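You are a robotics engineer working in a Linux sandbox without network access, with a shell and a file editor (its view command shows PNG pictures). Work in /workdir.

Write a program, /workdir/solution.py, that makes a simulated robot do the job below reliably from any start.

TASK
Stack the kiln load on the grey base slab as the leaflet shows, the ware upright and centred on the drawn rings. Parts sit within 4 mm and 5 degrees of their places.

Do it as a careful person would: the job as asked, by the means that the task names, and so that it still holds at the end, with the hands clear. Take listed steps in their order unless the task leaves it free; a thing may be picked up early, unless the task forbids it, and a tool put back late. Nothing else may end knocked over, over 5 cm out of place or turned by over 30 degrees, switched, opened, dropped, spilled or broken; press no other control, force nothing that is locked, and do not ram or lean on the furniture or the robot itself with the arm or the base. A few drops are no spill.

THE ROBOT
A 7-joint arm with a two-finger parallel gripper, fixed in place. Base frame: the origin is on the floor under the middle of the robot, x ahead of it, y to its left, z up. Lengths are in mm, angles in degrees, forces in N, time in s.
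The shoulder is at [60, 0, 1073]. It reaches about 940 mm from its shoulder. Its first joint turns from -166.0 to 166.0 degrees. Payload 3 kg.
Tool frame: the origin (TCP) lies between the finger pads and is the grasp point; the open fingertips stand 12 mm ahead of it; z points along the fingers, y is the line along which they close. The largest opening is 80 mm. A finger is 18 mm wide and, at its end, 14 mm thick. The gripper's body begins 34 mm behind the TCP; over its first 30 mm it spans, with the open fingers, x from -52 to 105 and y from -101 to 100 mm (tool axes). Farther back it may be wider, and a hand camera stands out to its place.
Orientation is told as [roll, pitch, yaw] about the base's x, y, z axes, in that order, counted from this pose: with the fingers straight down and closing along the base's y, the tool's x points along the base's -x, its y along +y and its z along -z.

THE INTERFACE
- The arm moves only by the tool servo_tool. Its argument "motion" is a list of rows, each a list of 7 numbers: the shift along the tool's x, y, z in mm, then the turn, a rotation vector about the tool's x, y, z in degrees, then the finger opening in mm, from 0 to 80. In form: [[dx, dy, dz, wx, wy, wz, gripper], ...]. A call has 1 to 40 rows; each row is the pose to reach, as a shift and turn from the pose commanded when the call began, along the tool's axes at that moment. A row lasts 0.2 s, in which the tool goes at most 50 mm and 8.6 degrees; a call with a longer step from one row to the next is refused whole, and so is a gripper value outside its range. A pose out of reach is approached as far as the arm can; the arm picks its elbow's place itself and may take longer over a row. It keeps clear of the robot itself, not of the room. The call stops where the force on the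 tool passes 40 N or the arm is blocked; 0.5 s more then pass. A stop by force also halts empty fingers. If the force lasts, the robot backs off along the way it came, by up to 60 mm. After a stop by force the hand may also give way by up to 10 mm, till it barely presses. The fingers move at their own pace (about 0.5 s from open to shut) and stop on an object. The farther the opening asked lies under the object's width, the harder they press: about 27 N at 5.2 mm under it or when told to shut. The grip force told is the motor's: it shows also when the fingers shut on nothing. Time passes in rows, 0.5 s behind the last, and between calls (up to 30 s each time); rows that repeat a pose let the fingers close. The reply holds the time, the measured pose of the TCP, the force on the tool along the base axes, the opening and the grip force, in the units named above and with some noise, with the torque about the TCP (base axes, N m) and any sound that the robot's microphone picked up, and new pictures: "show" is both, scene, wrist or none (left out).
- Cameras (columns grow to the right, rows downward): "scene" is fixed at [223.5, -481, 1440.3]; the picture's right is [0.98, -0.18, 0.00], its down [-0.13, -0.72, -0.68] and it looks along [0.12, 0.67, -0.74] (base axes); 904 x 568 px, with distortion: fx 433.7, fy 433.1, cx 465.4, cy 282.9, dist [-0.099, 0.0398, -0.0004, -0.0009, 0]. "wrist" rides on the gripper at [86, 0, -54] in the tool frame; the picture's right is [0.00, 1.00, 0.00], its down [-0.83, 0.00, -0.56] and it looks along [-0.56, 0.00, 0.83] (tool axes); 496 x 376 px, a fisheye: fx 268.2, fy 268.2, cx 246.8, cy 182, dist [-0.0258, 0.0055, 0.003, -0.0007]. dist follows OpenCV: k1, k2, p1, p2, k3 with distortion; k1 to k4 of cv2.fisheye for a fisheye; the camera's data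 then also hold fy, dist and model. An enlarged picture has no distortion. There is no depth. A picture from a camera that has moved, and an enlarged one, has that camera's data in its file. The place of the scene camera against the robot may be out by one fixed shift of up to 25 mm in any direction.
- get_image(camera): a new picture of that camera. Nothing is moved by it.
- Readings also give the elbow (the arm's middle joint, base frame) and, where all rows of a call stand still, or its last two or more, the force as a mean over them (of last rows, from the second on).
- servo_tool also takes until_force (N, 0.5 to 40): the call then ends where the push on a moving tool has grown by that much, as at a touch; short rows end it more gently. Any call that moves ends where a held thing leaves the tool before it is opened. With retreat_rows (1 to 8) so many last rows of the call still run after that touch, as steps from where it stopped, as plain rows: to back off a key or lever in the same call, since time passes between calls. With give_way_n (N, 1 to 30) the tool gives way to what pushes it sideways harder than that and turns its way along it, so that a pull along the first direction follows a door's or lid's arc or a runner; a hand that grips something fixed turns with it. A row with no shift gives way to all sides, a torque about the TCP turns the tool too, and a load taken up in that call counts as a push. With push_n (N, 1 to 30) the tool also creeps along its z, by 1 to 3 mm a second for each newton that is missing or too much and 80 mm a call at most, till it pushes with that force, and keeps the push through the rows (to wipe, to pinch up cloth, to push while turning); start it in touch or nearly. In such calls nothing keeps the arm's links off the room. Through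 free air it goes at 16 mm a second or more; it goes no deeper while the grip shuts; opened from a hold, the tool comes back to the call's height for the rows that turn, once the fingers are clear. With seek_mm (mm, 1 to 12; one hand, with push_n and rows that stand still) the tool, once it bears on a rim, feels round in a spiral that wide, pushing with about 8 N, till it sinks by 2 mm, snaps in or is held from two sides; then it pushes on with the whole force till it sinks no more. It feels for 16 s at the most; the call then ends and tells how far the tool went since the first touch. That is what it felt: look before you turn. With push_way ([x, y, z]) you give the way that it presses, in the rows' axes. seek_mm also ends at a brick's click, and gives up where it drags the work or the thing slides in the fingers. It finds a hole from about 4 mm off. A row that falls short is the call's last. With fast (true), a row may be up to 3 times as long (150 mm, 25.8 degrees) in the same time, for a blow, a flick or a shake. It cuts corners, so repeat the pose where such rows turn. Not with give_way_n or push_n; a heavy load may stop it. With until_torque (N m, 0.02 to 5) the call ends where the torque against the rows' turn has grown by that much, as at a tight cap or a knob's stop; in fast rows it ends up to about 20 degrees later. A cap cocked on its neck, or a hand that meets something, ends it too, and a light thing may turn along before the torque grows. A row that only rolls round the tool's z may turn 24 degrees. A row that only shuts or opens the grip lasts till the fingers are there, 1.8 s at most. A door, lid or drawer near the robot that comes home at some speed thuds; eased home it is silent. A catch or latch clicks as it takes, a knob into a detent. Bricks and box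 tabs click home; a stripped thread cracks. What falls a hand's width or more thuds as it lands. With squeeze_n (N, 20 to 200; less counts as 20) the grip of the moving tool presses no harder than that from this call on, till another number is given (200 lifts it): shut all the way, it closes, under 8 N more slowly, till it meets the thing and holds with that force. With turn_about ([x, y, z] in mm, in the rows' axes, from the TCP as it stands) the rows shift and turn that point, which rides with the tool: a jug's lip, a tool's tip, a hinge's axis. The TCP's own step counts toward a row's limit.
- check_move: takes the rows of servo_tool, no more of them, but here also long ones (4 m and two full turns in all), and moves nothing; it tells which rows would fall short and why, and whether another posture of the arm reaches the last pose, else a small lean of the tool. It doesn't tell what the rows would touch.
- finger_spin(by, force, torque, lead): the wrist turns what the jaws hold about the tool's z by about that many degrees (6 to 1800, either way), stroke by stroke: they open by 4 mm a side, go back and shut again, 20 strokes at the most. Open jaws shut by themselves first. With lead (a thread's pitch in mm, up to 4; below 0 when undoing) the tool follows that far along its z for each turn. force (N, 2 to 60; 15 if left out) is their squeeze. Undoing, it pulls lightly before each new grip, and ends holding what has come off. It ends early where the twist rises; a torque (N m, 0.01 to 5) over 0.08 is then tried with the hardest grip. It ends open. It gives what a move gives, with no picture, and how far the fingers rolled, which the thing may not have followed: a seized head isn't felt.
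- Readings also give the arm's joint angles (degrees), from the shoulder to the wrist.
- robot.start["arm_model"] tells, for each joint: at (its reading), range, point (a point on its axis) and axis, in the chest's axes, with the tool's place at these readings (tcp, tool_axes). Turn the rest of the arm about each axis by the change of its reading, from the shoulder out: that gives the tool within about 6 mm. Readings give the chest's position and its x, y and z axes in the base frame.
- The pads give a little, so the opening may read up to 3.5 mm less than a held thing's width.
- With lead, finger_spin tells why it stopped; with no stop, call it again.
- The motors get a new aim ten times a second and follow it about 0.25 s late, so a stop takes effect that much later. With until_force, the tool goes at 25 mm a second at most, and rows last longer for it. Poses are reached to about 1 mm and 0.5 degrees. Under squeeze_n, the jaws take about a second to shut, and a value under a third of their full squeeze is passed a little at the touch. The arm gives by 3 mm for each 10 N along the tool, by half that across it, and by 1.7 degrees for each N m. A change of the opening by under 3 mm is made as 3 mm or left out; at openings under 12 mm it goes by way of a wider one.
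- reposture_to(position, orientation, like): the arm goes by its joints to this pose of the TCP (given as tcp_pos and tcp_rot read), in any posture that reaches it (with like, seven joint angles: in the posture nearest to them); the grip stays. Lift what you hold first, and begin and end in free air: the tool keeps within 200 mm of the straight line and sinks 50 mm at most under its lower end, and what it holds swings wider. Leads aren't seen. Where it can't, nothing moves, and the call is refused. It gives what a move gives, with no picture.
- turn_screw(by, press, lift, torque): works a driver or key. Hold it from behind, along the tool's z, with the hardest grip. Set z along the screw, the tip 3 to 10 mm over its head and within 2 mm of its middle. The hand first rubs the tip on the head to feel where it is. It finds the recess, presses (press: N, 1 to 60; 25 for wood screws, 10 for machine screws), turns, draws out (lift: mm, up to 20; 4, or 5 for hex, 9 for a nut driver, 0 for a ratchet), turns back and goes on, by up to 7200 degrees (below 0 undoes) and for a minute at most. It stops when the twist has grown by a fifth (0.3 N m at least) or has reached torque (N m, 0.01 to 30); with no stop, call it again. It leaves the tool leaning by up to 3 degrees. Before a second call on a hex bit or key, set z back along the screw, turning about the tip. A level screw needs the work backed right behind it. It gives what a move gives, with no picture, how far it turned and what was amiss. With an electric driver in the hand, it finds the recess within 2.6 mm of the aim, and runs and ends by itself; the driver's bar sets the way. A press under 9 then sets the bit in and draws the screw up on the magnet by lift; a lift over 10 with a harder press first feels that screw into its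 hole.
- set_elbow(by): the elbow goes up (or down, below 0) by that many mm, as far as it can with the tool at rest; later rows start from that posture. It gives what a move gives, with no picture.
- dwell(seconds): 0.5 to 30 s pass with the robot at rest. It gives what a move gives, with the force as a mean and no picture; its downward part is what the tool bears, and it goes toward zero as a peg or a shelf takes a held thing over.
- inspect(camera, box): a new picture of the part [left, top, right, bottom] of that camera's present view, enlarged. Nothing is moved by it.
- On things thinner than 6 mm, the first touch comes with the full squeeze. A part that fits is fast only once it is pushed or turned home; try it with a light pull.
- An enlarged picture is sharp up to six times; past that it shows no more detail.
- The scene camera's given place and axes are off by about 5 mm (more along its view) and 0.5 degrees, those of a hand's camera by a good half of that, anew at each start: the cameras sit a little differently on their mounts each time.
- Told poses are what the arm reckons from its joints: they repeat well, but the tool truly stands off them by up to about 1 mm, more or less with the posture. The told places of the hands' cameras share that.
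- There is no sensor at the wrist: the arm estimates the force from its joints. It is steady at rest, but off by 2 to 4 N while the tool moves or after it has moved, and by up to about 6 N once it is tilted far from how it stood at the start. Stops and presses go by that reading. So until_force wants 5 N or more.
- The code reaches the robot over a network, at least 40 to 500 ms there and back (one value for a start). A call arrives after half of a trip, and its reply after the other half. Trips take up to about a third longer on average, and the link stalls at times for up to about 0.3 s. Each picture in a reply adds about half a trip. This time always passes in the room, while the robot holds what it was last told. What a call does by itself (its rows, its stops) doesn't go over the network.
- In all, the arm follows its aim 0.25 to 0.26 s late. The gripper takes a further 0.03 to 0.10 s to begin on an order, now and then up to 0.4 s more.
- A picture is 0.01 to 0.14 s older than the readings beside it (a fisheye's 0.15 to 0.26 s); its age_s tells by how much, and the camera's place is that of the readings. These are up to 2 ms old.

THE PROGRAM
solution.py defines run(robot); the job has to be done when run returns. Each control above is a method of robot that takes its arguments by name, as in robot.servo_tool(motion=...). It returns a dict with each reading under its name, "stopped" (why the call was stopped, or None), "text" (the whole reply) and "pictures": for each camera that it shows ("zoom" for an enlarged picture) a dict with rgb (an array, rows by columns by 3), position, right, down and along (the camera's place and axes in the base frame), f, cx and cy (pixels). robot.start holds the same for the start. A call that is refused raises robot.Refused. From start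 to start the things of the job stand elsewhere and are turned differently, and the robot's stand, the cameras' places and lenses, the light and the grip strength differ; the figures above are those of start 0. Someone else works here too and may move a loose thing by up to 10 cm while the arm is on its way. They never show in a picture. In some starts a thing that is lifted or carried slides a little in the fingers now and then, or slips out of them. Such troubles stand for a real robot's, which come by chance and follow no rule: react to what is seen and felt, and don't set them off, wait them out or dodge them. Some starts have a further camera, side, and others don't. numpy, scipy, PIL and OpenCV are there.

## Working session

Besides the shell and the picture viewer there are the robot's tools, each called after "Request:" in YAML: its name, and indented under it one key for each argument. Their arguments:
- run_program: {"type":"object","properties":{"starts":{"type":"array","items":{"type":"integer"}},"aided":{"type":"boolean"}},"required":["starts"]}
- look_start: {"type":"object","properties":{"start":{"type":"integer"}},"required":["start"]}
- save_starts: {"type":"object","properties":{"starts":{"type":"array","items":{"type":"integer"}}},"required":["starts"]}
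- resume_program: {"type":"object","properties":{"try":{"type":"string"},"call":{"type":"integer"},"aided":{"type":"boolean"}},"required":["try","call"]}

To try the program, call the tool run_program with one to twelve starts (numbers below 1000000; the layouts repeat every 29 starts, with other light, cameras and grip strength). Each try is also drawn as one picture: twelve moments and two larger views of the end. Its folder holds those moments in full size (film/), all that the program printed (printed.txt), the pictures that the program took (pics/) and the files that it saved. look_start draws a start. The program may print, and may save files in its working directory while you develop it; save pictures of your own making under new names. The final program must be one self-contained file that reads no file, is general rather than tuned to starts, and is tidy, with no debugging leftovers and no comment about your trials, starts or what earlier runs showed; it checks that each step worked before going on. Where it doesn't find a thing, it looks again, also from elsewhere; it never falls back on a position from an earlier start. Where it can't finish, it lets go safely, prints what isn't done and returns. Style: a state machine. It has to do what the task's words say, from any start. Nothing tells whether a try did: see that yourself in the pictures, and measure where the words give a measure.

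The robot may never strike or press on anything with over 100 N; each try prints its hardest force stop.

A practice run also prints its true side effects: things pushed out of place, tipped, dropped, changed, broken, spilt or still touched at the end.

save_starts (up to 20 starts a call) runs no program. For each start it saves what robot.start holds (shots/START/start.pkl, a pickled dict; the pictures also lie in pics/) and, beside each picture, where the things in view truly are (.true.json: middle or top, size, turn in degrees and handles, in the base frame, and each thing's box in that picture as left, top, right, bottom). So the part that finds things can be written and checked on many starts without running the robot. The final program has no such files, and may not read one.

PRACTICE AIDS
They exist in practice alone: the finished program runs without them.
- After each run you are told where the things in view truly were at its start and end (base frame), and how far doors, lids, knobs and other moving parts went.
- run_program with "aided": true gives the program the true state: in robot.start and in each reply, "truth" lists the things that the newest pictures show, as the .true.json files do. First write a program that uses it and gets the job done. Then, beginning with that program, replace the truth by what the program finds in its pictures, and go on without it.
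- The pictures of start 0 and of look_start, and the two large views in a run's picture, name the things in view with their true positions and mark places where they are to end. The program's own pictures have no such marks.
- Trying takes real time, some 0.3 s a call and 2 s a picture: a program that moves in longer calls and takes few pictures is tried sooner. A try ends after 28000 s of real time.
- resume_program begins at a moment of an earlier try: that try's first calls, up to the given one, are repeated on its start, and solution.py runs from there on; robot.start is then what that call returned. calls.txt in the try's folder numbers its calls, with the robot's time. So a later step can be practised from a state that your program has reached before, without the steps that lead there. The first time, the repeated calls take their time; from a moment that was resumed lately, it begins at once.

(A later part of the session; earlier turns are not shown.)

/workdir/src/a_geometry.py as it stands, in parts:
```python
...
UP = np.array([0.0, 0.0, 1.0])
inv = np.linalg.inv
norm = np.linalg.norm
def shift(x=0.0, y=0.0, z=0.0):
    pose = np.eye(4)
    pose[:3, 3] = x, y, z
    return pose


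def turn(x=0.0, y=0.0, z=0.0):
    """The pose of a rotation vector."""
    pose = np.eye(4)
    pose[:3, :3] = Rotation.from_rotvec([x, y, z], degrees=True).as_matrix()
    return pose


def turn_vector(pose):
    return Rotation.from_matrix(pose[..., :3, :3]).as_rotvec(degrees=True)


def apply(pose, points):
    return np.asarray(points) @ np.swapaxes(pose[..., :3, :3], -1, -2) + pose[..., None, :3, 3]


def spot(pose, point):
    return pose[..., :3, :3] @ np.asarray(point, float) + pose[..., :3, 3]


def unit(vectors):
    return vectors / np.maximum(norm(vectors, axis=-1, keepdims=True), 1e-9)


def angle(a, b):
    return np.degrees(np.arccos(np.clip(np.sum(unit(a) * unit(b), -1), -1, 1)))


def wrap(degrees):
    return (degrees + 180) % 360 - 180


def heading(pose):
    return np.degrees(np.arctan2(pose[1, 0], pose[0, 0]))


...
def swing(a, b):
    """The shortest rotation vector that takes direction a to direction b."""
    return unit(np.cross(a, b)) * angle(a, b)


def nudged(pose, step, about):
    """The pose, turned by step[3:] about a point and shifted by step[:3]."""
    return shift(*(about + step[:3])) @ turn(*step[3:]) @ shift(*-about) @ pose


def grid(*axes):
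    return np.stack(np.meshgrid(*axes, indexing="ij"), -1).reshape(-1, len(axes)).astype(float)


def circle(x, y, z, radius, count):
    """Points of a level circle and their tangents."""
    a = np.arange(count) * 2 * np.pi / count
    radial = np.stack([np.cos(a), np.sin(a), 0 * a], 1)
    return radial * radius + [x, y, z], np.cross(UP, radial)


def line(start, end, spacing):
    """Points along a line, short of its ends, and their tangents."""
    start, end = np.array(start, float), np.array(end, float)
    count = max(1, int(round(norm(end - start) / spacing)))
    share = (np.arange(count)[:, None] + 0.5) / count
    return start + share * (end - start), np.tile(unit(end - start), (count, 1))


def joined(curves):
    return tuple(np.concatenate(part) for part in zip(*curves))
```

View /workdir/dev/a.jpg

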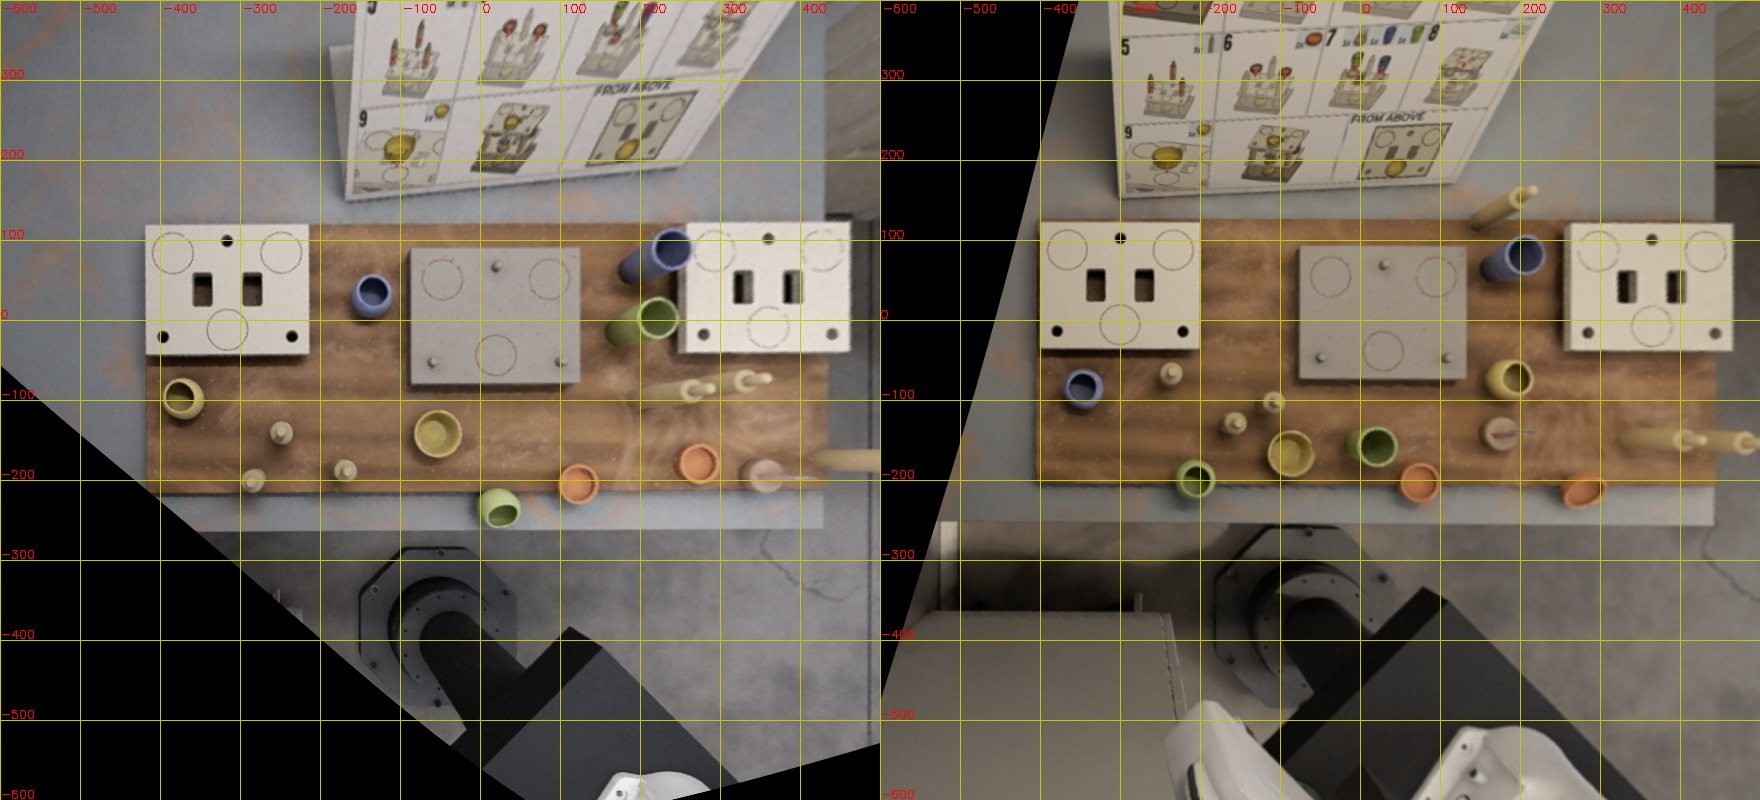

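```bash
cd /workdir; cat > src/b_parts.py <<'E'


# ---------------------------------------------------------------- solids


class Block:
    """A box between two corners, or the upright cylinder within that box."""

    def __init__(self, low, high, frame=np.eye(4), cylinder=False):
        low, high = np.minimum(low, high), np.maximum(low, high)
        self.pose = frame @ shift(*(low + high) / 2)
        self.half = (high - low) / 2
        self.cylinder = cylinder

    def at(self, pose):
        return Block(-self.half, self.half, pose @ self.pose, self.cylinder)

    def distance(self, points):
        """Signed distance of points from the surface."""
        local = (points - self.pose[:3, 3]) @ self.pose[:3, :3]
        x, y, z = (np.abs(local[..., k]) for k in range(3))
        if self.cylinder:
            x = np.hypot(x, y)
            y = np.full_like(x, -1e3)
        x, y, z = x - self.half[0], y - self.half[1], z - self.half[2]
        outside = np.sqrt(np.maximum(x, 0) ** 2 + np.maximum(y, 0) ** 2 + np.maximum(z, 0) ** 2)
        return outside + np.minimum(np.maximum(np.maximum(x, y), z), 0)

    def hides(self, eye, points):
        """Which of the points lie behind the block, seen from the eye."""
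        start = spot(inv(self.pose), eye)
        ray = (points - eye) @ self.pose[:3, :3] + 1e-9
        a, b = (-self.half - start) / ray, (self.half - start) / ray
        enter, leave = np.minimum(a, b).max(1), np.maximum(a, b).min(1)
        if self.cylinder:
            speed = (ray[:, :2] ** 2).sum(1)
            nearest = -(ray[:, :2] @ start[:2]) / speed
            inside = nearest ** 2 - (start[:2] @ start[:2] - self.half[0] ** 2) / speed
            span = np.sqrt(np.maximum(inside, 0))
            enter, leave = np.maximum(enter, nearest - span), np.minimum(leave, nearest + span)
        return (enter < leave) & (enter < 0.995) & (leave > 0)

    def edges(self, spacing):
        steps = [np.linspace(-h, h, int(np.ceil(2 * h / spacing)) + 1) for h in self.half]
        points = grid(*steps)
        return apply(self.pose, points[np.isclose(np.abs(points), self.half).sum(1) >= 2])


def cylinder(radius, low, high, x=0.0, y=0.0):
    return Block([x - radius, y - radius, low], [x + radius, y + radius, high], cylinder=True)


# ---------------------------------------------------------------- the parts


class Turned:
    """A round part. Its origin is the middle of its foot.

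    profile: (radius, height) from the middle of the foot round the outside and back to the axis
    creases: the corners of the profile that show as lines
    holds:   (height of the tool on the axis, width between the pads), the best first
    bulk:    (radius, from, to) of the cylinders that enclose it
    """

    has_front = False

    def __init__(self, name, profile, creases, holds, bulk, fragile=True):
        self.name, self.creases, self.holds, self.fragile = name, creases, holds, fragile
        self.profile = np.array(profile, float)
        self.along = unit(np.diff(self.profile, axis=0))
        self.outward = self.along[:, ::-1] * [1, -1]
        self.blocks = [cylinder(*each) for each in bulk]
        self.radius, self.height = self.profile[:, 0].max(), max(each[2] for each in bulk)
        self.middle = UP * self.height / 2
        self.section = np.zeros((1000, 320), np.uint8)
        cv2.fillPoly(self.section, [np.int32(self.profile * 10)], 1)
        self.section = cv2.erode(self.section, np.ones((7, 7)))
        outside = self.profile[1:self.profile[:, 1].argmax() + 1]
        rows = np.vstack([line(a, b, 6)[0] for a, b in zip(outside, outside[1:])] + [outside[[0, -1]]])
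        self.skin = np.vstack([circle(0, 0, z, r, int(r * 0.7) + 4)[0] for r, z in rows])
        self.core = (self.skin - self.middle) * 0.7 + self.middle

    def lines(self, eye):
        """Points and tangents of the outline and of the creases that face the eye."""
        radial, tangents = circle(0, 0, 0, 1, 48)
        facing = (self.outward[:, :1] * (radial @ eye - self.profile[:-1, :1])
                  + self.outward[:, 1:] * (eye[2] - self.profile[:-1, 1:])) > 0
        curves = []
        for k, (r, z) in enumerate(self.profile[1:-1], 1):
            shown = facing[k - 1] | facing[k] if k in self.creases else facing[k - 1] ^ facing[k]
            shown[1::2] &= r > 9
            curves.append((radial[shown] * r + UP * z, tangents[shown]))
        for (out, up), low, high in zip(self.outward, self.profile, self.profile[1:]):
            grazing = (out * low[0] + up * (low[1] - eye[2])) / max(out * norm(eye[:2]), 1e-9)
            if out > 0 and abs(grazing) < 1:
                for side in np.arctan2(eye[1], eye[0]) + np.arccos(grazing) * np.array([-1, 1]):
                    ray = np.array([np.cos(side), np.sin(side), 0])
                    curves.append(line(ray * low[0] + UP * low[1], ray * high[0] + UP * high[1], 2.5))
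        return joined(curves)

    def contour(self, eye):
        """The lines that the part itself does not hide: points, tangents, and which are drawn."""
        points, tangents = self.lines(eye)
        rays = points[:, None] + unit(eye - points)[:, None] * np.arange(1.0, 60, 1.5)[:, None]
        r = np.clip(np.hypot(rays[..., 0], rays[..., 1]) * 10, 0, 319).astype(int)
        z = np.clip(rays[..., 2] * 10, 0, 999).astype(int)
        free = ~self.section[z, r].any(1)
        return points[free], tangents[free], np.zeros(free.sum(), bool)


class ConePack(Turned):
    """A round pad with a pink, a white and a blue cone in a row along its x."""

    has_front = True
    FOOT = np.array([[-4.4, 2.6, 15], [0.5, -5.0, 15], [5.6, 2.6, 15]])
    TIP = np.array([[3.6, 0.3, 50], [4.7, -1.5, 50], [5.8, 0.3, 50]])
    ROW = np.array([[-11.0, 0, 0], [0, 0, 0], [11, 0, 0]])

    def __init__(self):
        super().__init__("cone pack", [(0, 0), (20.9, 0), (20.7, 12.4), (19, 15), (0, 15)], [],
                         [(20.5, 42), (22, 42)], [(21, 0, 15), (14, 15, 50)])
        self.ribs = joined([line(a + step, b + step, 5) for step in self.ROW
                            for a, b in zip(self.FOOT, self.TIP)])
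        self.cones = [line(self.FOOT.mean(0) + step, self.TIP.mean(0) + step, 3)[0][1:-2]
                      for step in self.ROW]
        self.core = self.skin * [0.75, 0.75, 0.6] + UP * 3
        self.skin = np.vstack([self.skin, self.ribs[0], self.TIP.mean(0) + self.ROW])

    def lines(self, eye):
        return joined([super().lines(eye), self.ribs])


RINGS = {"left": (-63.0, 42.0), "right": (63.0, 42.0), "front": (0.0, -47.0)}
PEGS = {"back": (0.0, 56.0), "left": (-75.0, -56.0), "right": (75.0, -56.0)}
RING_RADIUS = 23.55
PEG_HEIGHT = 10.0
SLOT_MIDDLES = np.array([[-29.0, 0, 0], [29.0, 0, 0]])


class Plate:
    """The slab or a shelf. Its origin is the middle of its top, x to the right, y to the back."""

    has_front = True
    fragile = False
    middle = np.zeros(3)

    def __init__(self, name, length, depth, thickness, slotted):
        self.name, self.thickness = name, thickness
        self.radius = np.hypot(length, depth) / 2
        self.blocks = [Block([-length / 2, -depth / 2, -thickness], [length / 2, depth / 2, 0])]
        self.skin = self.blocks[0].edges(12)
        self.core = grid([-60, -50, 0, 50, 60], [-12, -6, 6], [0])
        rings = [circle(x, y, 0, RING_RADIUS, 48) for x, y in RINGS.values()]
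        cuts = self.rectangle(0, length, depth, 2) if slotted else []
        if slotted:
            cuts += [circle(x, y, 0, 7.3, 16) for x, y in PEGS.values()]
            cuts += [side for x in SLOT_MIDDLES[:, 0] for side in self.rectangle(x, 24, 40, 4)]
        self.points, self.tangents = joined(rings + cuts)
        self.drawn = np.arange(len(self.points)) < 48 * len(rings)

    @staticmethod
    def rectangle(x, length, depth, corner):
        a, b = length / 2, depth / 2
        return ([line([x - a + corner, y, 0], [x + a - corner, y, 0], 5) for y in (-b, b)]
                + [line([x + side, corner - b, 0], [x + side, b - corner, 0], 5) for side in (-a, a)])

    def contour(self, eye):
        return self.points, self.tangents, self.drawn


def prop(name, body):
    return Turned(name, [(0, 0), (12.5, 0), (12.5, body - 1), (11.7, body - 0.2), (6, body - 0.2),
                         (6, body + 17.2), (4.1, body + 19.8), (0, body + 19.8)], [2, 6],
                  [(body - 8, 25), (body - 14, 25), (body + 16, 12)],
                  [(12.5, 0, body), (6, body, body + 20)], fragile=False)


SLAB = Plate("base slab", 200, 160, 22, slotted=False)
SHELF = Plate("shelf", 190, 150, 11, slotted=True)
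SHORT_PROP = prop("short prop", 50)
TALL_PROP = prop("tall prop", 75)
POT = Turned("pot", [(0, 0), (13.5, 0), (18.4, 4), (22, 9), (23.7, 14), (24, 19), (23.3, 24), (21.5, 29),
                     (18.8, 33.3), (17.5, 34.2), (16.1, 33.5), (20, 20), (12, 5), (0, 5)], [10],
             [(21, 48), (23.5, 48)], [(23, 0, 34)])
SAUCER = Turned("saucer", [(0, 0), (22.6, 0), (24, 2), (24, 11.8), (22, 12.6), (19.5, 11.8), (19.5, 4),
                           (0, 4)], [3, 5, 6], [(14.5, 48), (16, 48), (17.5, 48)], [(24, 0, 13)])
BEAKER = Turned("beaker", [(0, 0), (16.8, 0), (17.3, 4), (18.9, 18), (21.2, 32), (22.1, 46), (22.6, 57.5),
                           (19.6, 57.5), (14, 4), (0, 4)], [6, 7], [(50, 45), (54, 45)],
                [(19.5, 0, 25), (22.5, 25, 58)])
BOWL = Turned("bowl", [(0, 0), (17.4, 0), (21.8, 5), (25.3, 10), (26.8, 16), (27.7, 23.6), (25, 23.6),
                       (23, 13), (16, 4), (0, 4)], [5, 6], [(22, 55), (24, 55)], [(27.5, 0, 24)])
CONE_PACK = ConePack()


class Thing:
    """A part in the room: where it is, and whether it has been put in its place."""

    def __init__(self, shape, colour, pose):
        self.shape, self.colour, self.pose = shape, colour, pose
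        self.placed = False

    @property
    def middle(self):
        return spot(self.pose, self.shape.middle)

    @property
    def blocks(self):
        return [block.at(self.pose) for block in self.shape.blocks]


# ---------------------------------------------------------------- the hand

CAMERA_MOUNT = shift(86, 0, -53.5) @ turn(y=-34.2) @ turn(z=90)
HAND_BODY = [Block(low, high) for low, high in (
    ([-21, -102, -50], [21, 102, -34]), ([-26, -103, -70], [26, 103, -50]),
    ([-32, -104, -125], [32, 104, -70]), ([-53, -17, -86], [-20, 17, -44]))]
HAND_REST = [Block(low, high) for low, high in (
    ([72, -16, -90], [110, 16, -48]), ([25, -9, -105], [80, 9, -70]), ([-60, -60, -290], [60, 60, -125]))]


def fingers(opening):
    """The two pads first, then the shanks behind them."""
    steps = ((9, 0, 14, -6, 12), (10, 3, 21, -20, -6), (10.5, 6, 27, -34, -20))
    return [Block([-x, side * (opening / 2 + inner), back], [x, side * (opening / 2 + outer), front])
            for x, inner, outer, back, front in steps for side in (-1, 1)]
E
cat > src/c_vision.py <<'E'


# ---------------------------------------------------------------- pictures

# From log colours to lightness, redness and yellowness.
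OPPONENT = np.array([[1 / 3, 1 / 3, 1 / 3], [1, -1, 0], [0.5, 0.5, -1]], np.float32)
EDGE_WEIGHTS = np.array([1, 2.2, 1.6], np.float32)
FAINT_EDGE = 0.022


def sample(image, pixels):
    flat = np.float32(pixels.reshape(-1, 2))
    padded = np.zeros((len(flat) // 1024 + 1, 1024, 2), np.float32)
    padded.reshape(-1, 2)[:len(flat)] = flat
    values = cv2.remap(image, padded, None, cv2.INTER_LINEAR, borderMode=cv2.BORDER_REPLICATE)
    return values.reshape(-1, *image.shape[2:])[:len(flat)].reshape(pixels.shape[:-1] + image.shape[2:])


def project(lens, camera, points):
    """Pixels of points for a plain or a fisheye lens."""
    local = (points - camera[:3, 3]) @ camera[:3, :3]
    if lens.get("model") == "fisheye":
        off_axis = np.hypot(local[..., 0], local[..., 1]) + 1e-9
        theta = np.minimum(np.arctan2(off_axis, local[..., 2]), 1.6)
        scale = theta * np.polyval([*lens["dist"][::-1], 1], theta ** 2) / off_axis
    else:
        scale = 1 / np.maximum(local[..., 2], 1e-3)
    return local[..., :2] * scale[..., None] * [lens["f"], lens.get("fy", lens["f"])] + [lens["cx"], lens["cy"]]


class View:
    """A picture of the hand camera, with the pose and the opening of the hand that took it."""

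    def __init__(self, picture, tool, opening, mount):
        self.lens = {key: value for key, value in picture.items() if key != "rgb"}
        self.tool, self.mount = tool, mount
        self.size = np.array(picture["rgb"].shape[1::-1])
        self.hand = [block.at(tool) for block in fingers(opening) + HAND_BODY[:1]]
        self.colours = cv2.GaussianBlur(np.log(picture["rgb"].astype(np.float32) + 10) @ OPPONENT.T, (0, 0), 0.8)
        dy, dx = np.gradient(self.colours * EDGE_WEIGHTS, axis=(0, 1))
        xx, yy, xy = (dx * dx).sum(2), (dy * dy).sum(2), (dx * dy).sum(2)
        self.grain = np.dstack([xx - yy, 2 * xy]) / (xx + yy + FAINT_EDGE ** 2)[..., None]

    @property
    def eye(self):
        return spot(self.tool, self.mount[:3, 3])

    def project(self, points):
        return project(self.lens, self.tool @ self.mount, points)

    def pixels_per_mm(self, point):
        return self.lens["f"] / norm(point - self.eye)

    def sees(self, points, screens=()):
        pixels = self.project(points)
        seen = ((pixels > 3) & (pixels < self.size - 4)).all(1)
        if self.lens.get("model") == "fisheye":
            seen &= norm(pixels - self.size / 2, axis=1) < 0.55 * self.size[0]
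        for block in (*self.hand, *screens):
            seen &= ~block.hides(self.eye, points)
        return seen

    def trace(self, shape, pose, screens=()):
        """The visible contour of a part: points, their pixels, normals in the picture, which are drawn."""
        points, tangents, drawn = shape.contour(spot(inv(pose), self.eye))
        points, tangents = apply(pose, points), tangents @ pose[:3, :3].T
        seen = self.sees(points, screens)
        points, tangents = points[seen], tangents[seen]
        pixels = self.project(points)
        along = unit(self.project(points + 0.1 * tangents) - pixels)
        return points, pixels, along[:, ::-1] * [1, -1], drawn[seen]

    def nearest_edges(self, pixels, normals, drawn, reach):
        """How far along each normal an edge or a drawn line lies, and how clear it is (0 to 1)."""
        steps = np.arange(-np.ceil(reach) - 2.5, np.ceil(reach) + 2.6, 0.5)
        cut = sample(self.colours, pixels[:, None] + steps[:, None] * normals[:, None]) * EDGE_WEIGHTS
        edge = norm(cut[:, 6:-2] - cut[:, 2:-6], axis=2) / 2
        ridge = (cut[:, :-8] + cut[:, 8:] - 2 * cut[:, 4:-4]) @ [0.25, -0.15, 0]
        strength = np.where(drawn[:, None], np.maximum(ridge, 0), edge)
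        steps = steps[4:-4]
        before, here, after = strength[:, :-2], strength[:, 1:-1], strength[:, 2:]
        merit = np.sqrt(here) * (here >= before) * (here > after) * np.exp(-0.5 * (steps[1:-1] / reach) ** 2)
        best = np.arange(len(pixels)), merit.argmax(1)
        before, here, after = before[best], here[best], after[best]
        fine = 0.25 * (before - after) / np.minimum(before - 2 * here + after, -1e-6)
        clear = (merit[best] > 0) * here ** 2 / (here ** 2 + FAINT_EDGE ** 2)
        return steps[1:-1][best[1]] + np.clip(fine, -0.25, 0.25), clear


# ---------------------------------------------------------------- fitting models to pictures

# How far a fit may stray from its first guess: shifts, then turns.
FREE = (20, 20, 20, 20, 20, 20)
LEVEL = (20, 20, 0.5, 0.1, 0.1, 20)


def edge_match(shape, pose, views, offsets=np.zeros((1, 3)), screens=()):
    """How well the contour lies on edges (1 at best), for each offset of the pose."""
    total, count = np.zeros(len(offsets)), 0
    middle = spot(pose, shape.middle)
    for view in views:
        _, pixels, normals, _ = view.trace(shape, pose, screens)
        slide = view.project(middle + offsets) - view.project(middle)
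        doubled = np.stack([normals[:, 0] ** 2 - normals[:, 1] ** 2, 2 * normals.prod(1)], 1)
        total += (sample(view.grain, pixels + slide[:, None]) * doubled).sum((1, 2))
        count += len(pixels)
    return total / max(count, 30)


def refine(shape, pose, views, reaches=(3, 2, 1.2, 0.8), spread=FREE, frame=np.eye(4), screens=()):
    """Pull the contour onto the edges that lie within each reach in turn; spread is in frame's axes."""
    axes = np.kron(np.eye(2), frame[:3, :3])
    stiffness = axes @ np.diag(1 / np.square(spread)) @ axes.T
    strayed = np.zeros(6)
    for reach in reaches:
        middle = spot(pose, shape.middle)
        rows, gaps, weights = [], [], []
        for view in views:
            points, pixels, normals, drawn = view.trace(shape, pose, screens)
            scale = view.pixels_per_mm(middle)
            gap, clear = view.nearest_edges(pixels, normals, drawn, max(reach * scale, 1.5))
            slope = ((view.project(points[:, None] + 0.1 * np.eye(3)) - pixels[:, None])
                     * normals[:, None]).sum(2) * 10
            rows.append(np.hstack([slope, np.radians(np.cross(points - middle, slope))]) / scale)
            gaps.append(gap / scale)
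            weights.append(clear * min(1.0, scale / 2) ** 2)
        rows, gaps, weights = np.vstack(rows), np.concatenate(gaps), np.concatenate(weights)
        step = np.zeros(6)
        for _ in range(4):
            trust = weights / (1 + ((gaps - rows @ step) / (0.45 * reach)) ** 2)
            step = np.linalg.solve(rows.T * trust @ rows + stiffness,
                                   rows.T * trust @ gaps - stiffness @ strayed)
        pose, strayed = nudged(pose, step, middle), strayed + step
    return pose


def ring_votes(view, height):
    """A plan of the level plane at this height that is bright at the middles of drawn rings."""
    camera = view.tool @ view.mount
    ray = camera[:3, :3] @ [*(view.size / 2 - [view.lens["cx"], view.lens["cy"]]) / view.lens["f"], 1]
    corner = view.eye + ray * (height - view.eye[2]) / ray[2] - [340, 340, 0]
    cells = corner + grid(np.arange(0, 680, 1.5), np.arange(0, 680, 1.5), [0])
    side = int(np.sqrt(len(cells)))
    pixels = view.project(cells)
    plan = sample(view.colours, pixels).reshape(side, side, 3) @ np.float32([-1, 1.5, 0])
    ridges = np.clip(plan - cv2.medianBlur(plan, 5), -0.03, 0.06)
    ridges *= ((pixels > 0) & (pixels < view.size - 1)).all(1).reshape(side, side)
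    radius = norm(grid(np.arange(-19, 20), np.arange(-19, 20)), axis=1).reshape(39, 39) * 1.5 - RING_RADIUS
    band, surround = np.exp(-0.5 * radius ** 2), np.exp(-0.5 * (radius / 2.5) ** 2)
    return cv2.filter2D(ridges, -1, np.float32(band / band.sum() - surround / surround.sum())), corner


def find_plates(view, heights):
    """The slab and the shelves in a view, by their three rings, as (shape, pose)."""
    pattern = np.array(list(RINGS.values()))
    guesses = []
    for height in heights:
        votes, corner = ring_votes(view, height)
        peaks = np.argwhere((votes == ndimage.maximum_filter(votes, 13)) & (votes > 0.002))
        peaks = peaks[np.argsort(-votes[tuple(peaks.T)])[:14]]
        for picks in itertools.permutations(peaks, 3):
            rings = corner[:2] + 1.5 * np.array(picks)
            if abs(norm(rings[1] - rings[0]) - norm(pattern[1] - pattern[0])) < 4:
                pose = turn(z=np.degrees(np.arctan2(*(rings[1] - rings[0])[::-1])))
                pose[:3, 3] = *(rings - pattern @ pose[:2, :2].T).mean(0), height
                if np.abs(pattern @ pose[:2, :2].T + pose[:2, 3] - rings).max() < 3:
                    guesses.append((min(votes[tuple(pick)] for pick in picks), pose))
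    plates = []
    for _, pose in sorted(guesses, key=lambda guess: -guess[0]):
        if all(norm(pose[:2, 3] - other[:2, 3]) > 100 for _, other in plates):
            pose = refine(SLAB, pose, [view], (3, 2, 1.5), (20, 20, 20, 0.1, 0.1, 20))
            if rings_seen(pose, [view]) > 0.4:
                slots, bridge = (sample(view.colours, view.project(apply(pose, points)))[:, 0]
                                 for points in (SLOT_MIDDLES, SLAB.core))
                plates.append((SHELF if slots.max() < np.median(bridge) - 0.3 else SLAB, pose))
    return plates


def rings_seen(pose, views, screens=()):
    """The share of a plate's rings that shows where the pose puts it."""
    found = []
    for view in views:
        _, pixels, normals, drawn = view.trace(SLAB, pose, screens)
        near = max(0.8, 0.7 * view.pixels_per_mm(pose[:3, 3]))
        gap, clear = view.nearest_edges(pixels, normals, drawn, 3 * near)
        found += list((np.abs(gap) < near) & (clear > 0.15))
    return np.sum(found) / max(len(found), 40)


def calibrate(views, slab):
    """The slab's pose and the camera's mount that agree best with views from several sides."""
    slabs = [slab] * len(views)
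    for reaches in ((5, 3, 2), (1.5, 0.8)):
        slabs = [refine(SLAB, pose, [view], reaches, (20, 20, 20, 0.3, 0.3, 20)) for pose, view in zip(slabs, views)]
    sights = []
    for pose, view in zip(slabs, views):
        if rings_seen(pose, [view]) > 0.4:
            points, pixels, normals, drawn = view.trace(SLAB, pose)
            gap, clear = view.nearest_edges(pixels, normals, drawn, 2)
            sights.append((view, apply(inv(pose), points), pixels + gap[:, None] * normals, normals * clear[:, None]))
    if len(sights) < 3:
        return None

    def unpack(x):
        return shift(*x[:3]) @ slab @ turn(z=x[3]), CAMERA_MOUNT @ shift(*x[4:7]) @ turn(*x[7:])

    def misfit(x):
        pose, mount = unpack(x)
        gaps = [((project(view.lens, view.tool @ mount, apply(pose, points)) - pixels) * normals).sum(1)
                for view, points, pixels, normals in sights]
        return np.concatenate(gaps + [np.tile(x[4:] / [3, 3, 3, 0.5, 0.5, 0.5], 30)])

    return unpack(least_squares(misfit, np.zeros(10), loss="soft_l1").x)
E
sed -i '1s/^/import itertools\n\n/' src/a_geometry.py
cat > src/e_arm.py <<'E'


# ---------------------------------------------------------------- the arm

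SHOULDER = np.array([60.0, 0.0, 1073.0])
UPPER_ARM, FOREARM, WRIST_OFFSET, HAND_LENGTH = 326.6, 392.8, 88.0, 207.0
LONGEST_STRETCH = 716.0
FINGERS_DOWN = turn(y=180)
SOFT_GRIP, FULL_GRIP = 20, 200


class Trouble(Exception):
    """A step did not go as planned."""


def posture(tools):
    """For tool poses with the elbow up: the wrist's distance from the shoulder, and joints 5 to 7."""
    x, y, z = (tools[..., :3, k] for k in range(3))
    hub = tools[..., :3, 3] - HAND_LENGTH * z - SHOULDER
    fore = hub
    for _ in range(6):
        offset = unit(fore - (fore * z).sum(-1, keepdims=True) * z)
        wrist = hub - WRIST_OFFSET * offset
        stretch = norm(wrist, axis=-1)
        bend = np.arccos(np.clip((stretch ** 2 + FOREARM ** 2 - UPPER_ARM ** 2) / (2 * stretch * FOREARM), -1, 1))
        rise = (np.arcsin(wrist[..., 2] / stretch) - bend - np.radians(12.1))[..., None]
        level = unit(wrist * [1, 1, 0])
        fore = np.cos(rise) * level + np.sin(rise) * UP
    roll = angle(np.cross(fore, z), np.cross(UP, level))
    twist = np.degrees(np.arctan2((offset * y).sum(-1), -(offset * x).sum(-1)))
    return stretch, roll, angle(fore, z), wrap(twist + 45) - 45


def strain(tools):
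    """A cost of awkward postures, infinite for poses out of reach."""
    stretch, roll, bend, twist = posture(tools)
    cost = (np.maximum(stretch - 690, 0) / 8 + np.maximum(38 - bend, 0) / 8 + np.maximum(roll - 50, 0) / 20
            + np.maximum(np.abs(twist + 45) - 125, 0) / 15)
    possible = (stretch < LONGEST_STRETCH) & (stretch > 250) & (np.abs(twist + 45) < 155) & (roll < 115) & (bend > 14)
    return np.where(possible, cost, np.inf)


def bearing(point):
    return np.degrees(np.arctan2(point[1] - SHOULDER[1], point[0] - SHOULDER[0]))


def straight(start, end, step=45.0, turn_step=8.0):
    """Poses along a straight line after its start; the hand turns the way that its last joint allows."""
    leans, twists = [], []
    for pose in (start, end):
        leans.append(swing(-UP, pose[:3, 2]))
        neutral = bearing(pose[:3, 3]) - posture(pose)[3]
        twists.append(neutral + wrap(heading(turn(*-leans[-1]) @ pose @ FINGERS_DOWN) - neutral))
    way, lean, twist = end[:3, 3] - start[:3, 3], leans[1] - leans[0], twists[1] - twists[0]
    count = int(max(norm(way) / step, (np.hypot(norm(lean), twist) * 1.05) / turn_step)) + 1
    return [shift(*(start[:3, 3] + share * way)) @ turn(*(leans[0] + share * lean))
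            @ turn(z=twists[0] + share * twist) @ FINGERS_DOWN for share in np.arange(1, count + 1) / count]


def within_reach(pose):
    """The pose, drawn toward the shoulder as far as the arm needs."""
    for _ in range(3):
        excess = posture(pose)[0] - LONGEST_STRETCH
        if excess > 0:
            pose = shift(*unit((SHOULDER - pose[:3, 3]) * [1, 1, 0]) * (excess + 0.2)) @ pose
    return pose


class Arm:
    """The robot's controls in terms of poses in the base frame."""

    def __init__(self, robot):
        self.robot = robot
        self.lens = robot.start["pictures"]["wrist"]
        self.mount = CAMERA_MOUNT
        self.opening = 80.0
        self.note(robot.start)
        self.aim = self.pose

    def note(self, reply):
        self.reply = reply
        self.gap = reply["finger_gap"]
        self.pose = shift(*reply["tcp_pos"])
        self.pose[:3, :3] = Rotation.from_euler("xyz", reply["tcp_rot"], degrees=True).as_matrix()
        self.pose = self.pose @ FINGERS_DOWN

    def rows(self, poses):
        steps = inv(self.aim) @ np.array(poses)
        return np.c_[steps[:, :3, 3], turn_vector(steps), np.full(len(steps), self.opening)].tolist()

    def follow(self, poses, **options):
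        """Go through the poses. Tells why the arm stopped short, or None."""
        rows = []
        for a, b in zip([self.aim] + poses, poses):
            rows += straight(a, b, 49, 8.55)
        while rows:
            turned = np.maximum.accumulate(norm(turn_vector(inv(self.aim) @ np.array(rows[:40])), axis=1))
            count = int((turned < 170).sum())
            self.note(self.robot.servo_tool(motion=self.rows(rows[:count]), **options))
            self.aim, rows = rows[count - 1], rows[count:]
            error = inv(self.aim) @ self.pose
            if self.reply["stopped"] or norm(error[:3, 3]) > 8 or "out of reach" in self.reply["text"]:
                self.aim = self.pose
                return self.reply["stopped"] or "out of reach"
        return None

    def go(self, poses, **options):
        """Go through the poses and come to rest at the last."""
        why = self.follow(poses + poses[-1:], **options)
        if why:
            raise Trouble(f"the arm stopped short ({why})")

    def set_fingers(self, opening, **options):
        self.opening = float(np.clip(opening, 0, 80))
        return self.follow([self.aim] * 2, **options)

    def can_reach(self, poses):
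        route = [pose for a, b in zip([self.aim] + poses, poses) for pose in straight(a, b, 200, 40)]
        return "every row is in reach" in self.robot.check_move(motion=self.rows(route))["text"]

    def raise_elbow(self):
        """Undo the sideways drift of the elbow; the tool stays where it is."""
        joints = self.reply["joint angles"]
        if abs(joints[2]) > 35:
            self.note(self.robot.set_elbow(by=200))
            self.aim = self.pose

    def view(self, picture):
        return View(picture, self.pose, self.gap, self.mount)

    def wide_view(self):
        return self.view(self.robot.get_image(camera="wrist")["pictures"]["wrist"])

    def close_view(self, points, margin):
        """An enlarged picture round the points."""
        camera = self.pose @ self.mount
        size = np.array(self.lens["rgb"].shape[1::-1])
        pixels = project(self.lens, camera, np.atleast_2d(points))
        low, high = pixels.min(0), pixels.max(0)
        half = (high - low).max() / 2 + margin * self.lens["f"] / norm(np.atleast_2d(points).mean(0) - camera[:3, 3])
        half = np.clip(half, 42, size[1] / 2 - 1)
        middle = np.clip((low + high) / 2, half, size - half)
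        box = [round(value) for value in (*(middle - half), *(middle + half))]
        return self.view(self.robot.inspect(camera="wrist", box=box)["pictures"]["zoom"])
E
cat > src/f_room.py <<'E'


# ---------------------------------------------------------------- clearance

# Heights against the top of the slab; the slab's frame is also that of the bench.
BOARD_TOP, BENCH_TOP = -22.0, -34.0
BOARD = Block([-420, -220, BENCH_TOP], [420, 110, BOARD_TOP])
BENCH = Block([-1000, -270, BENCH_TOP - 40], [420, 500, BENCH_TOP])
LEAFLET_ZONE = Block([-340, 0, 0], [300, 200, 350], shift(0, 125, BENCH_TOP) @ turn(x=-19))
AISLE_ZONE = Block([-900, -800, -300], [-150, -380, 220])
UNSEEN_ZONE = Block([-500, -270, BENCH_TOP], [450, 130, BOARD_TOP + 100])


class Room:
    """What the hand has to keep clear of."""

    def __init__(self, slab):
        self.slab = slab
        self.things = []
        self.surveyed = False

    def floors(self):
        """The fixed surfaces that things can stand on."""
        return [block.at(self.slab) for block in (BOARD, BENCH, *SLAB.blocks)]

    def obstacles(self, without=()):
        """Large obstacles as blocks, small ones as points."""
        zones = (LEAFLET_ZONE, AISLE_ZONE) if self.surveyed else (LEAFLET_ZONE, AISLE_ZONE, UNSEEN_ZONE)
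        blocks = self.floors() + [zone.at(self.slab) for zone in zones]
        points = [apply(self.slab, np.vstack([circle(x, y, PEG_HEIGHT, 6, 6)[0] for x, y in PEGS.values()]))]
        for thing in self.things:
            if thing not in without and thing.shape is SHELF:
                blocks += thing.blocks
            elif thing not in without:
                points.append(apply(thing.pose, thing.shape.skin))
        return blocks, np.vstack(points)

    def screens(self, without=()):
        """The blocks that can hide something from the camera."""
        return ([block for thing in self.things if thing not in without for block in thing.blocks]
                + [Block(-block.half + 1, block.half - 1, block.pose) for block in self.floors()])

    def clearance(self, tools, blocks, skin, without=()):
        """For each tool pose, how near a body that rides on the tool comes to an obstacle."""
        walls, points = self.obstacles(without)
        size = norm(skin, axis=1).max() + 40
        gaps = np.full(len(tools), 40.0)
        for first in range(0, len(tools), 60):
            batch, gap = tools[first:first + 60], gaps[first:first + 60]
            moved = apply(batch, skin)
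            for wall in walls:
                if wall.distance(batch[:, :3, 3]).min() < size:
                    np.minimum(gap, wall.distance(moved).min(1), out=gap)
            low, high = moved.min((0, 1)) - 40, moved.max((0, 1)) + 40
            near = apply(inv(batch), points[((points > low) & (points < high)).all(1)])
            for block in blocks:
                np.minimum(gap, block.distance(near).min(1, initial=40), out=gap)
        return gaps

    def hand_clearance(self, tools, opening, without=()):
        blocks = fingers(opening) + HAND_BODY + HAND_REST
        return self.clearance(tools, blocks, np.vstack([block.edges(20) for block in blocks]), without)

    def load_clearance(self, tools, thing, grip, without=()):
        blocks = [block.at(grip) for block in thing.shape.blocks]
        return self.clearance(tools, blocks, apply(grip, thing.shape.skin), (thing, *without))

    def route(self, start, end, opening, thing=None, grip=None):
        """The lowest way from one tool pose to another that keeps well clear of everything."""
        def gaps(tools):
            gap = self.hand_clearance(tools, opening, (thing,))
            return np.minimum(gap, self.load_clearance(tools, thing, grip)) if thing else gap

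        needed = np.minimum(gaps(np.array([start, end])) - 2, 22)
        for height in (-np.inf, *(min(start[2, 3], end[2, 3]) + np.arange(20, 360, 20))):
            corners = [start] + [shift(z=max(height - pose[2, 3], 0)) @ pose for pose in (start, end)] + [end]
            legs = [[within_reach(pose) for pose in straight(a, b, 15, 5)] for a, b in zip(corners, corners[1:])]
            across = np.array(legs[1])
            travel = norm(across[:, None, :3, 3] - np.array([start, end])[:, :3, 3], axis=2)
            if (gaps(across) >= np.minimum((needed + 0.3 * travel).min(1), 22)).all():
                return [within_reach(pose) for a, b in zip(corners, corners[1:]) if not np.allclose(a, b)
                        for pose in straight(a, b)][:-1] + [end]
        raise Trouble("no clear way")

    def viewpoints(self, target, distance, opening, yaw=0.0, lean=10.0):
        """Tool poses that have the target in the middle of the picture, the nearest to the wish first."""
        options = grid(np.arange(-180, 180, 15), np.arange(-10, 41, 10), distance + np.array([0, 40, 80]))
        tools = np.array([shift(*target) @ turn(z=heading(self.slab) + 90 + a) @ turn(y=b) @ FINGERS_DOWN
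                          @ shift(*-spot(CAMERA_MOUNT, UP * far)) for a, b, far in options])
        cost = (strain(tools) + np.abs(wrap(options[:, 0] - yaw)) / 20 + np.abs(options[:, 1] - lean) / 12
                + (options[:, 2] - distance) / 40)
        tools = tools[np.argsort(cost)[:np.isfinite(cost).sum()]]
        for first in range(0, len(tools), 20):
            batch = tools[first:first + 20]
            yield from batch[self.hand_clearance(batch, opening) > 20]
E
cat > dev/collect.py <<'E'

import pickle,time
LOG=[]
_view=Arm.view
def view(self,picture):
    v=_view(self,picture); LOG.append(dict(tag=TAG[0],pic=picture,tool=self.pose,gap=self.gap,q=self.reply['joint angles'])); return v
Arm.view=view; TAG=['']
def run(robot):
    arm=Arm(robot); out={}
    try:
        TAG[0]='search'; slab=None
        for b in sorted((15,40,65,-10),key=lambda b:abs(b-bearing(arm.pose[:3,3]))+(50 if b<0 else 0)):
            tool=shift(*SHOULDER)@turn(z=b)@shift(460,0,20)@FINGERS_DOWN
            way=straight(arm.aim,tool)
            arm.go(way)
            v=arm.close_view(spot(tool@CAMERA_MOUNT,UP*430),230)
            t=time.time(); pl=find_plates(v,np.arange(720,811,10)); print(b,[(s.name,p[:3,3].round(1),round(heading(p),1)) for s,p in pl],round(time.time()-t,1))
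            pl=[p for s,p in pl if s is SLAB]
            if pl: slab=pl[0]; break
        room=Room(slab); views=[]; TAG[0]='cal'
        for yaw,lean,d in ((-60,10,260),(60,20,240),(150,20,240),(0,0,270)):
            tool=next(room.viewpoints(slab[:3,3],d,80,yaw,lean))
            arm.go(room.route(arm.aim,tool,80)); arm.raise_elbow()
            views.append(arm.close_view(apply(slab,SLAB.points),10))
        room.slab,arm.mount=calibrate(views,slab)
        d=inv(CAMERA_MOUNT)@arm.mount
        print('slab',room.slab[:3,3].round(1),round(heading(room.slab),2),'mount',d[:3,3].round(1),turn_vector(d).round(2))
        out.update(slab=room.slab,mount=arm.mount); TAG[0]='survey'
        for u in (-340,-170,0,170,340):
            T=spot(room.slab,[u,-70,-10]); tool=next(room.viewpoints(T,330,80,0,10))
            arm.go(room.route(arm.aim,tool,80)); arm.raise_elbow()
            arm.wide_view(); arm.close_view(T,185)
        print('j3',[e['q'][2] for e in LOG][::2])
    finally:
        pickle.dump(dict(log=LOG,**out),open('log.pkl','wb'))
E
cat src/[abcef]_*.py dev/collect.py > solution.py; python3 -c "
exec(open('solution.py').read())
print(CAMERA_MOUNT.round(3)); print(FINGERS_DOWN.round(2))
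print(posture(shift(259.5,335.8,1033.9)@FINGERS_DOWN))
L=pickle.load(open('dev/log23.pkl','rb'))
for e in L[1:24:4]:
    T=np.eye(4);T[:3,3],T[:3,:3]=e['pose']; print(np.round(posture(T)),e['q'][2:])
    v=View(e['pic'],T,80,CAMERA_MOUNT); t=time.time(); print([(s.name,p[:3,3].round(1),round(heading(p),1)) for s,p in find_plates(v,np.arange(720,811,10))],time.time()-t)
"
```

```text
[[  0.     -0.827  -0.562  86.   ]
 [  1.      0.      0.      0.   ]
 [  0.     -0.562   0.827 -53.5  ]
 [  0.      0.      0.      1.   ]]
[[-1.  0.  0.  0.]
 [ 0.  1.  0.  0.]
 [-0.  0. -1.  0.]
 [ 0.  0.  0.  1.]]
(np.float64(346.05224702397766), np.float64(0.0), np.float64(54.925662703632526), np.float64(59.285299294302945))
[495.   0.  50.  18.] [10.6, 120.3, -2.3, 50.2, 19.9]
[('base slab', array([670. , 179.8, 766.9]), np.float64(-89.7))] 0.8357205390930176
[587.  12.  55.  91.] [-0.8, 97.7, 12.9, 55.2, 90.4]
[('base slab', array([669.3, 179.6, 767. ]), np.float64(-89.8))] 0.8126623630523682
[634.  13.  79. -37.] [11.8, 82.8, -19.2, 80.0, -33.4]
[('base slab', array([670.8, 181. , 766.5]), np.float64(-89.6))] 0.9021024703979492
[ 593.    9.   49. -130.] [25.1, 95.2, -25.1, 51.6, -121.1]
[('base slab', array([669.6, 181.4, 766.9]), np.float64(-89.7))] 0.9024398326873779
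[569.  25.  54. -84.] [9.7, 102.3, -29.0, 55.4, -81.6]
[('shelf', array([ 700.7, -133.4,  771.8]), np.float64(-89.7))] 0.9151253700256348
[210.   8.  13.  22.] [28.7, 173.7, 27.2, 14.2, -6.8]
[] 0.9147169589996338
```

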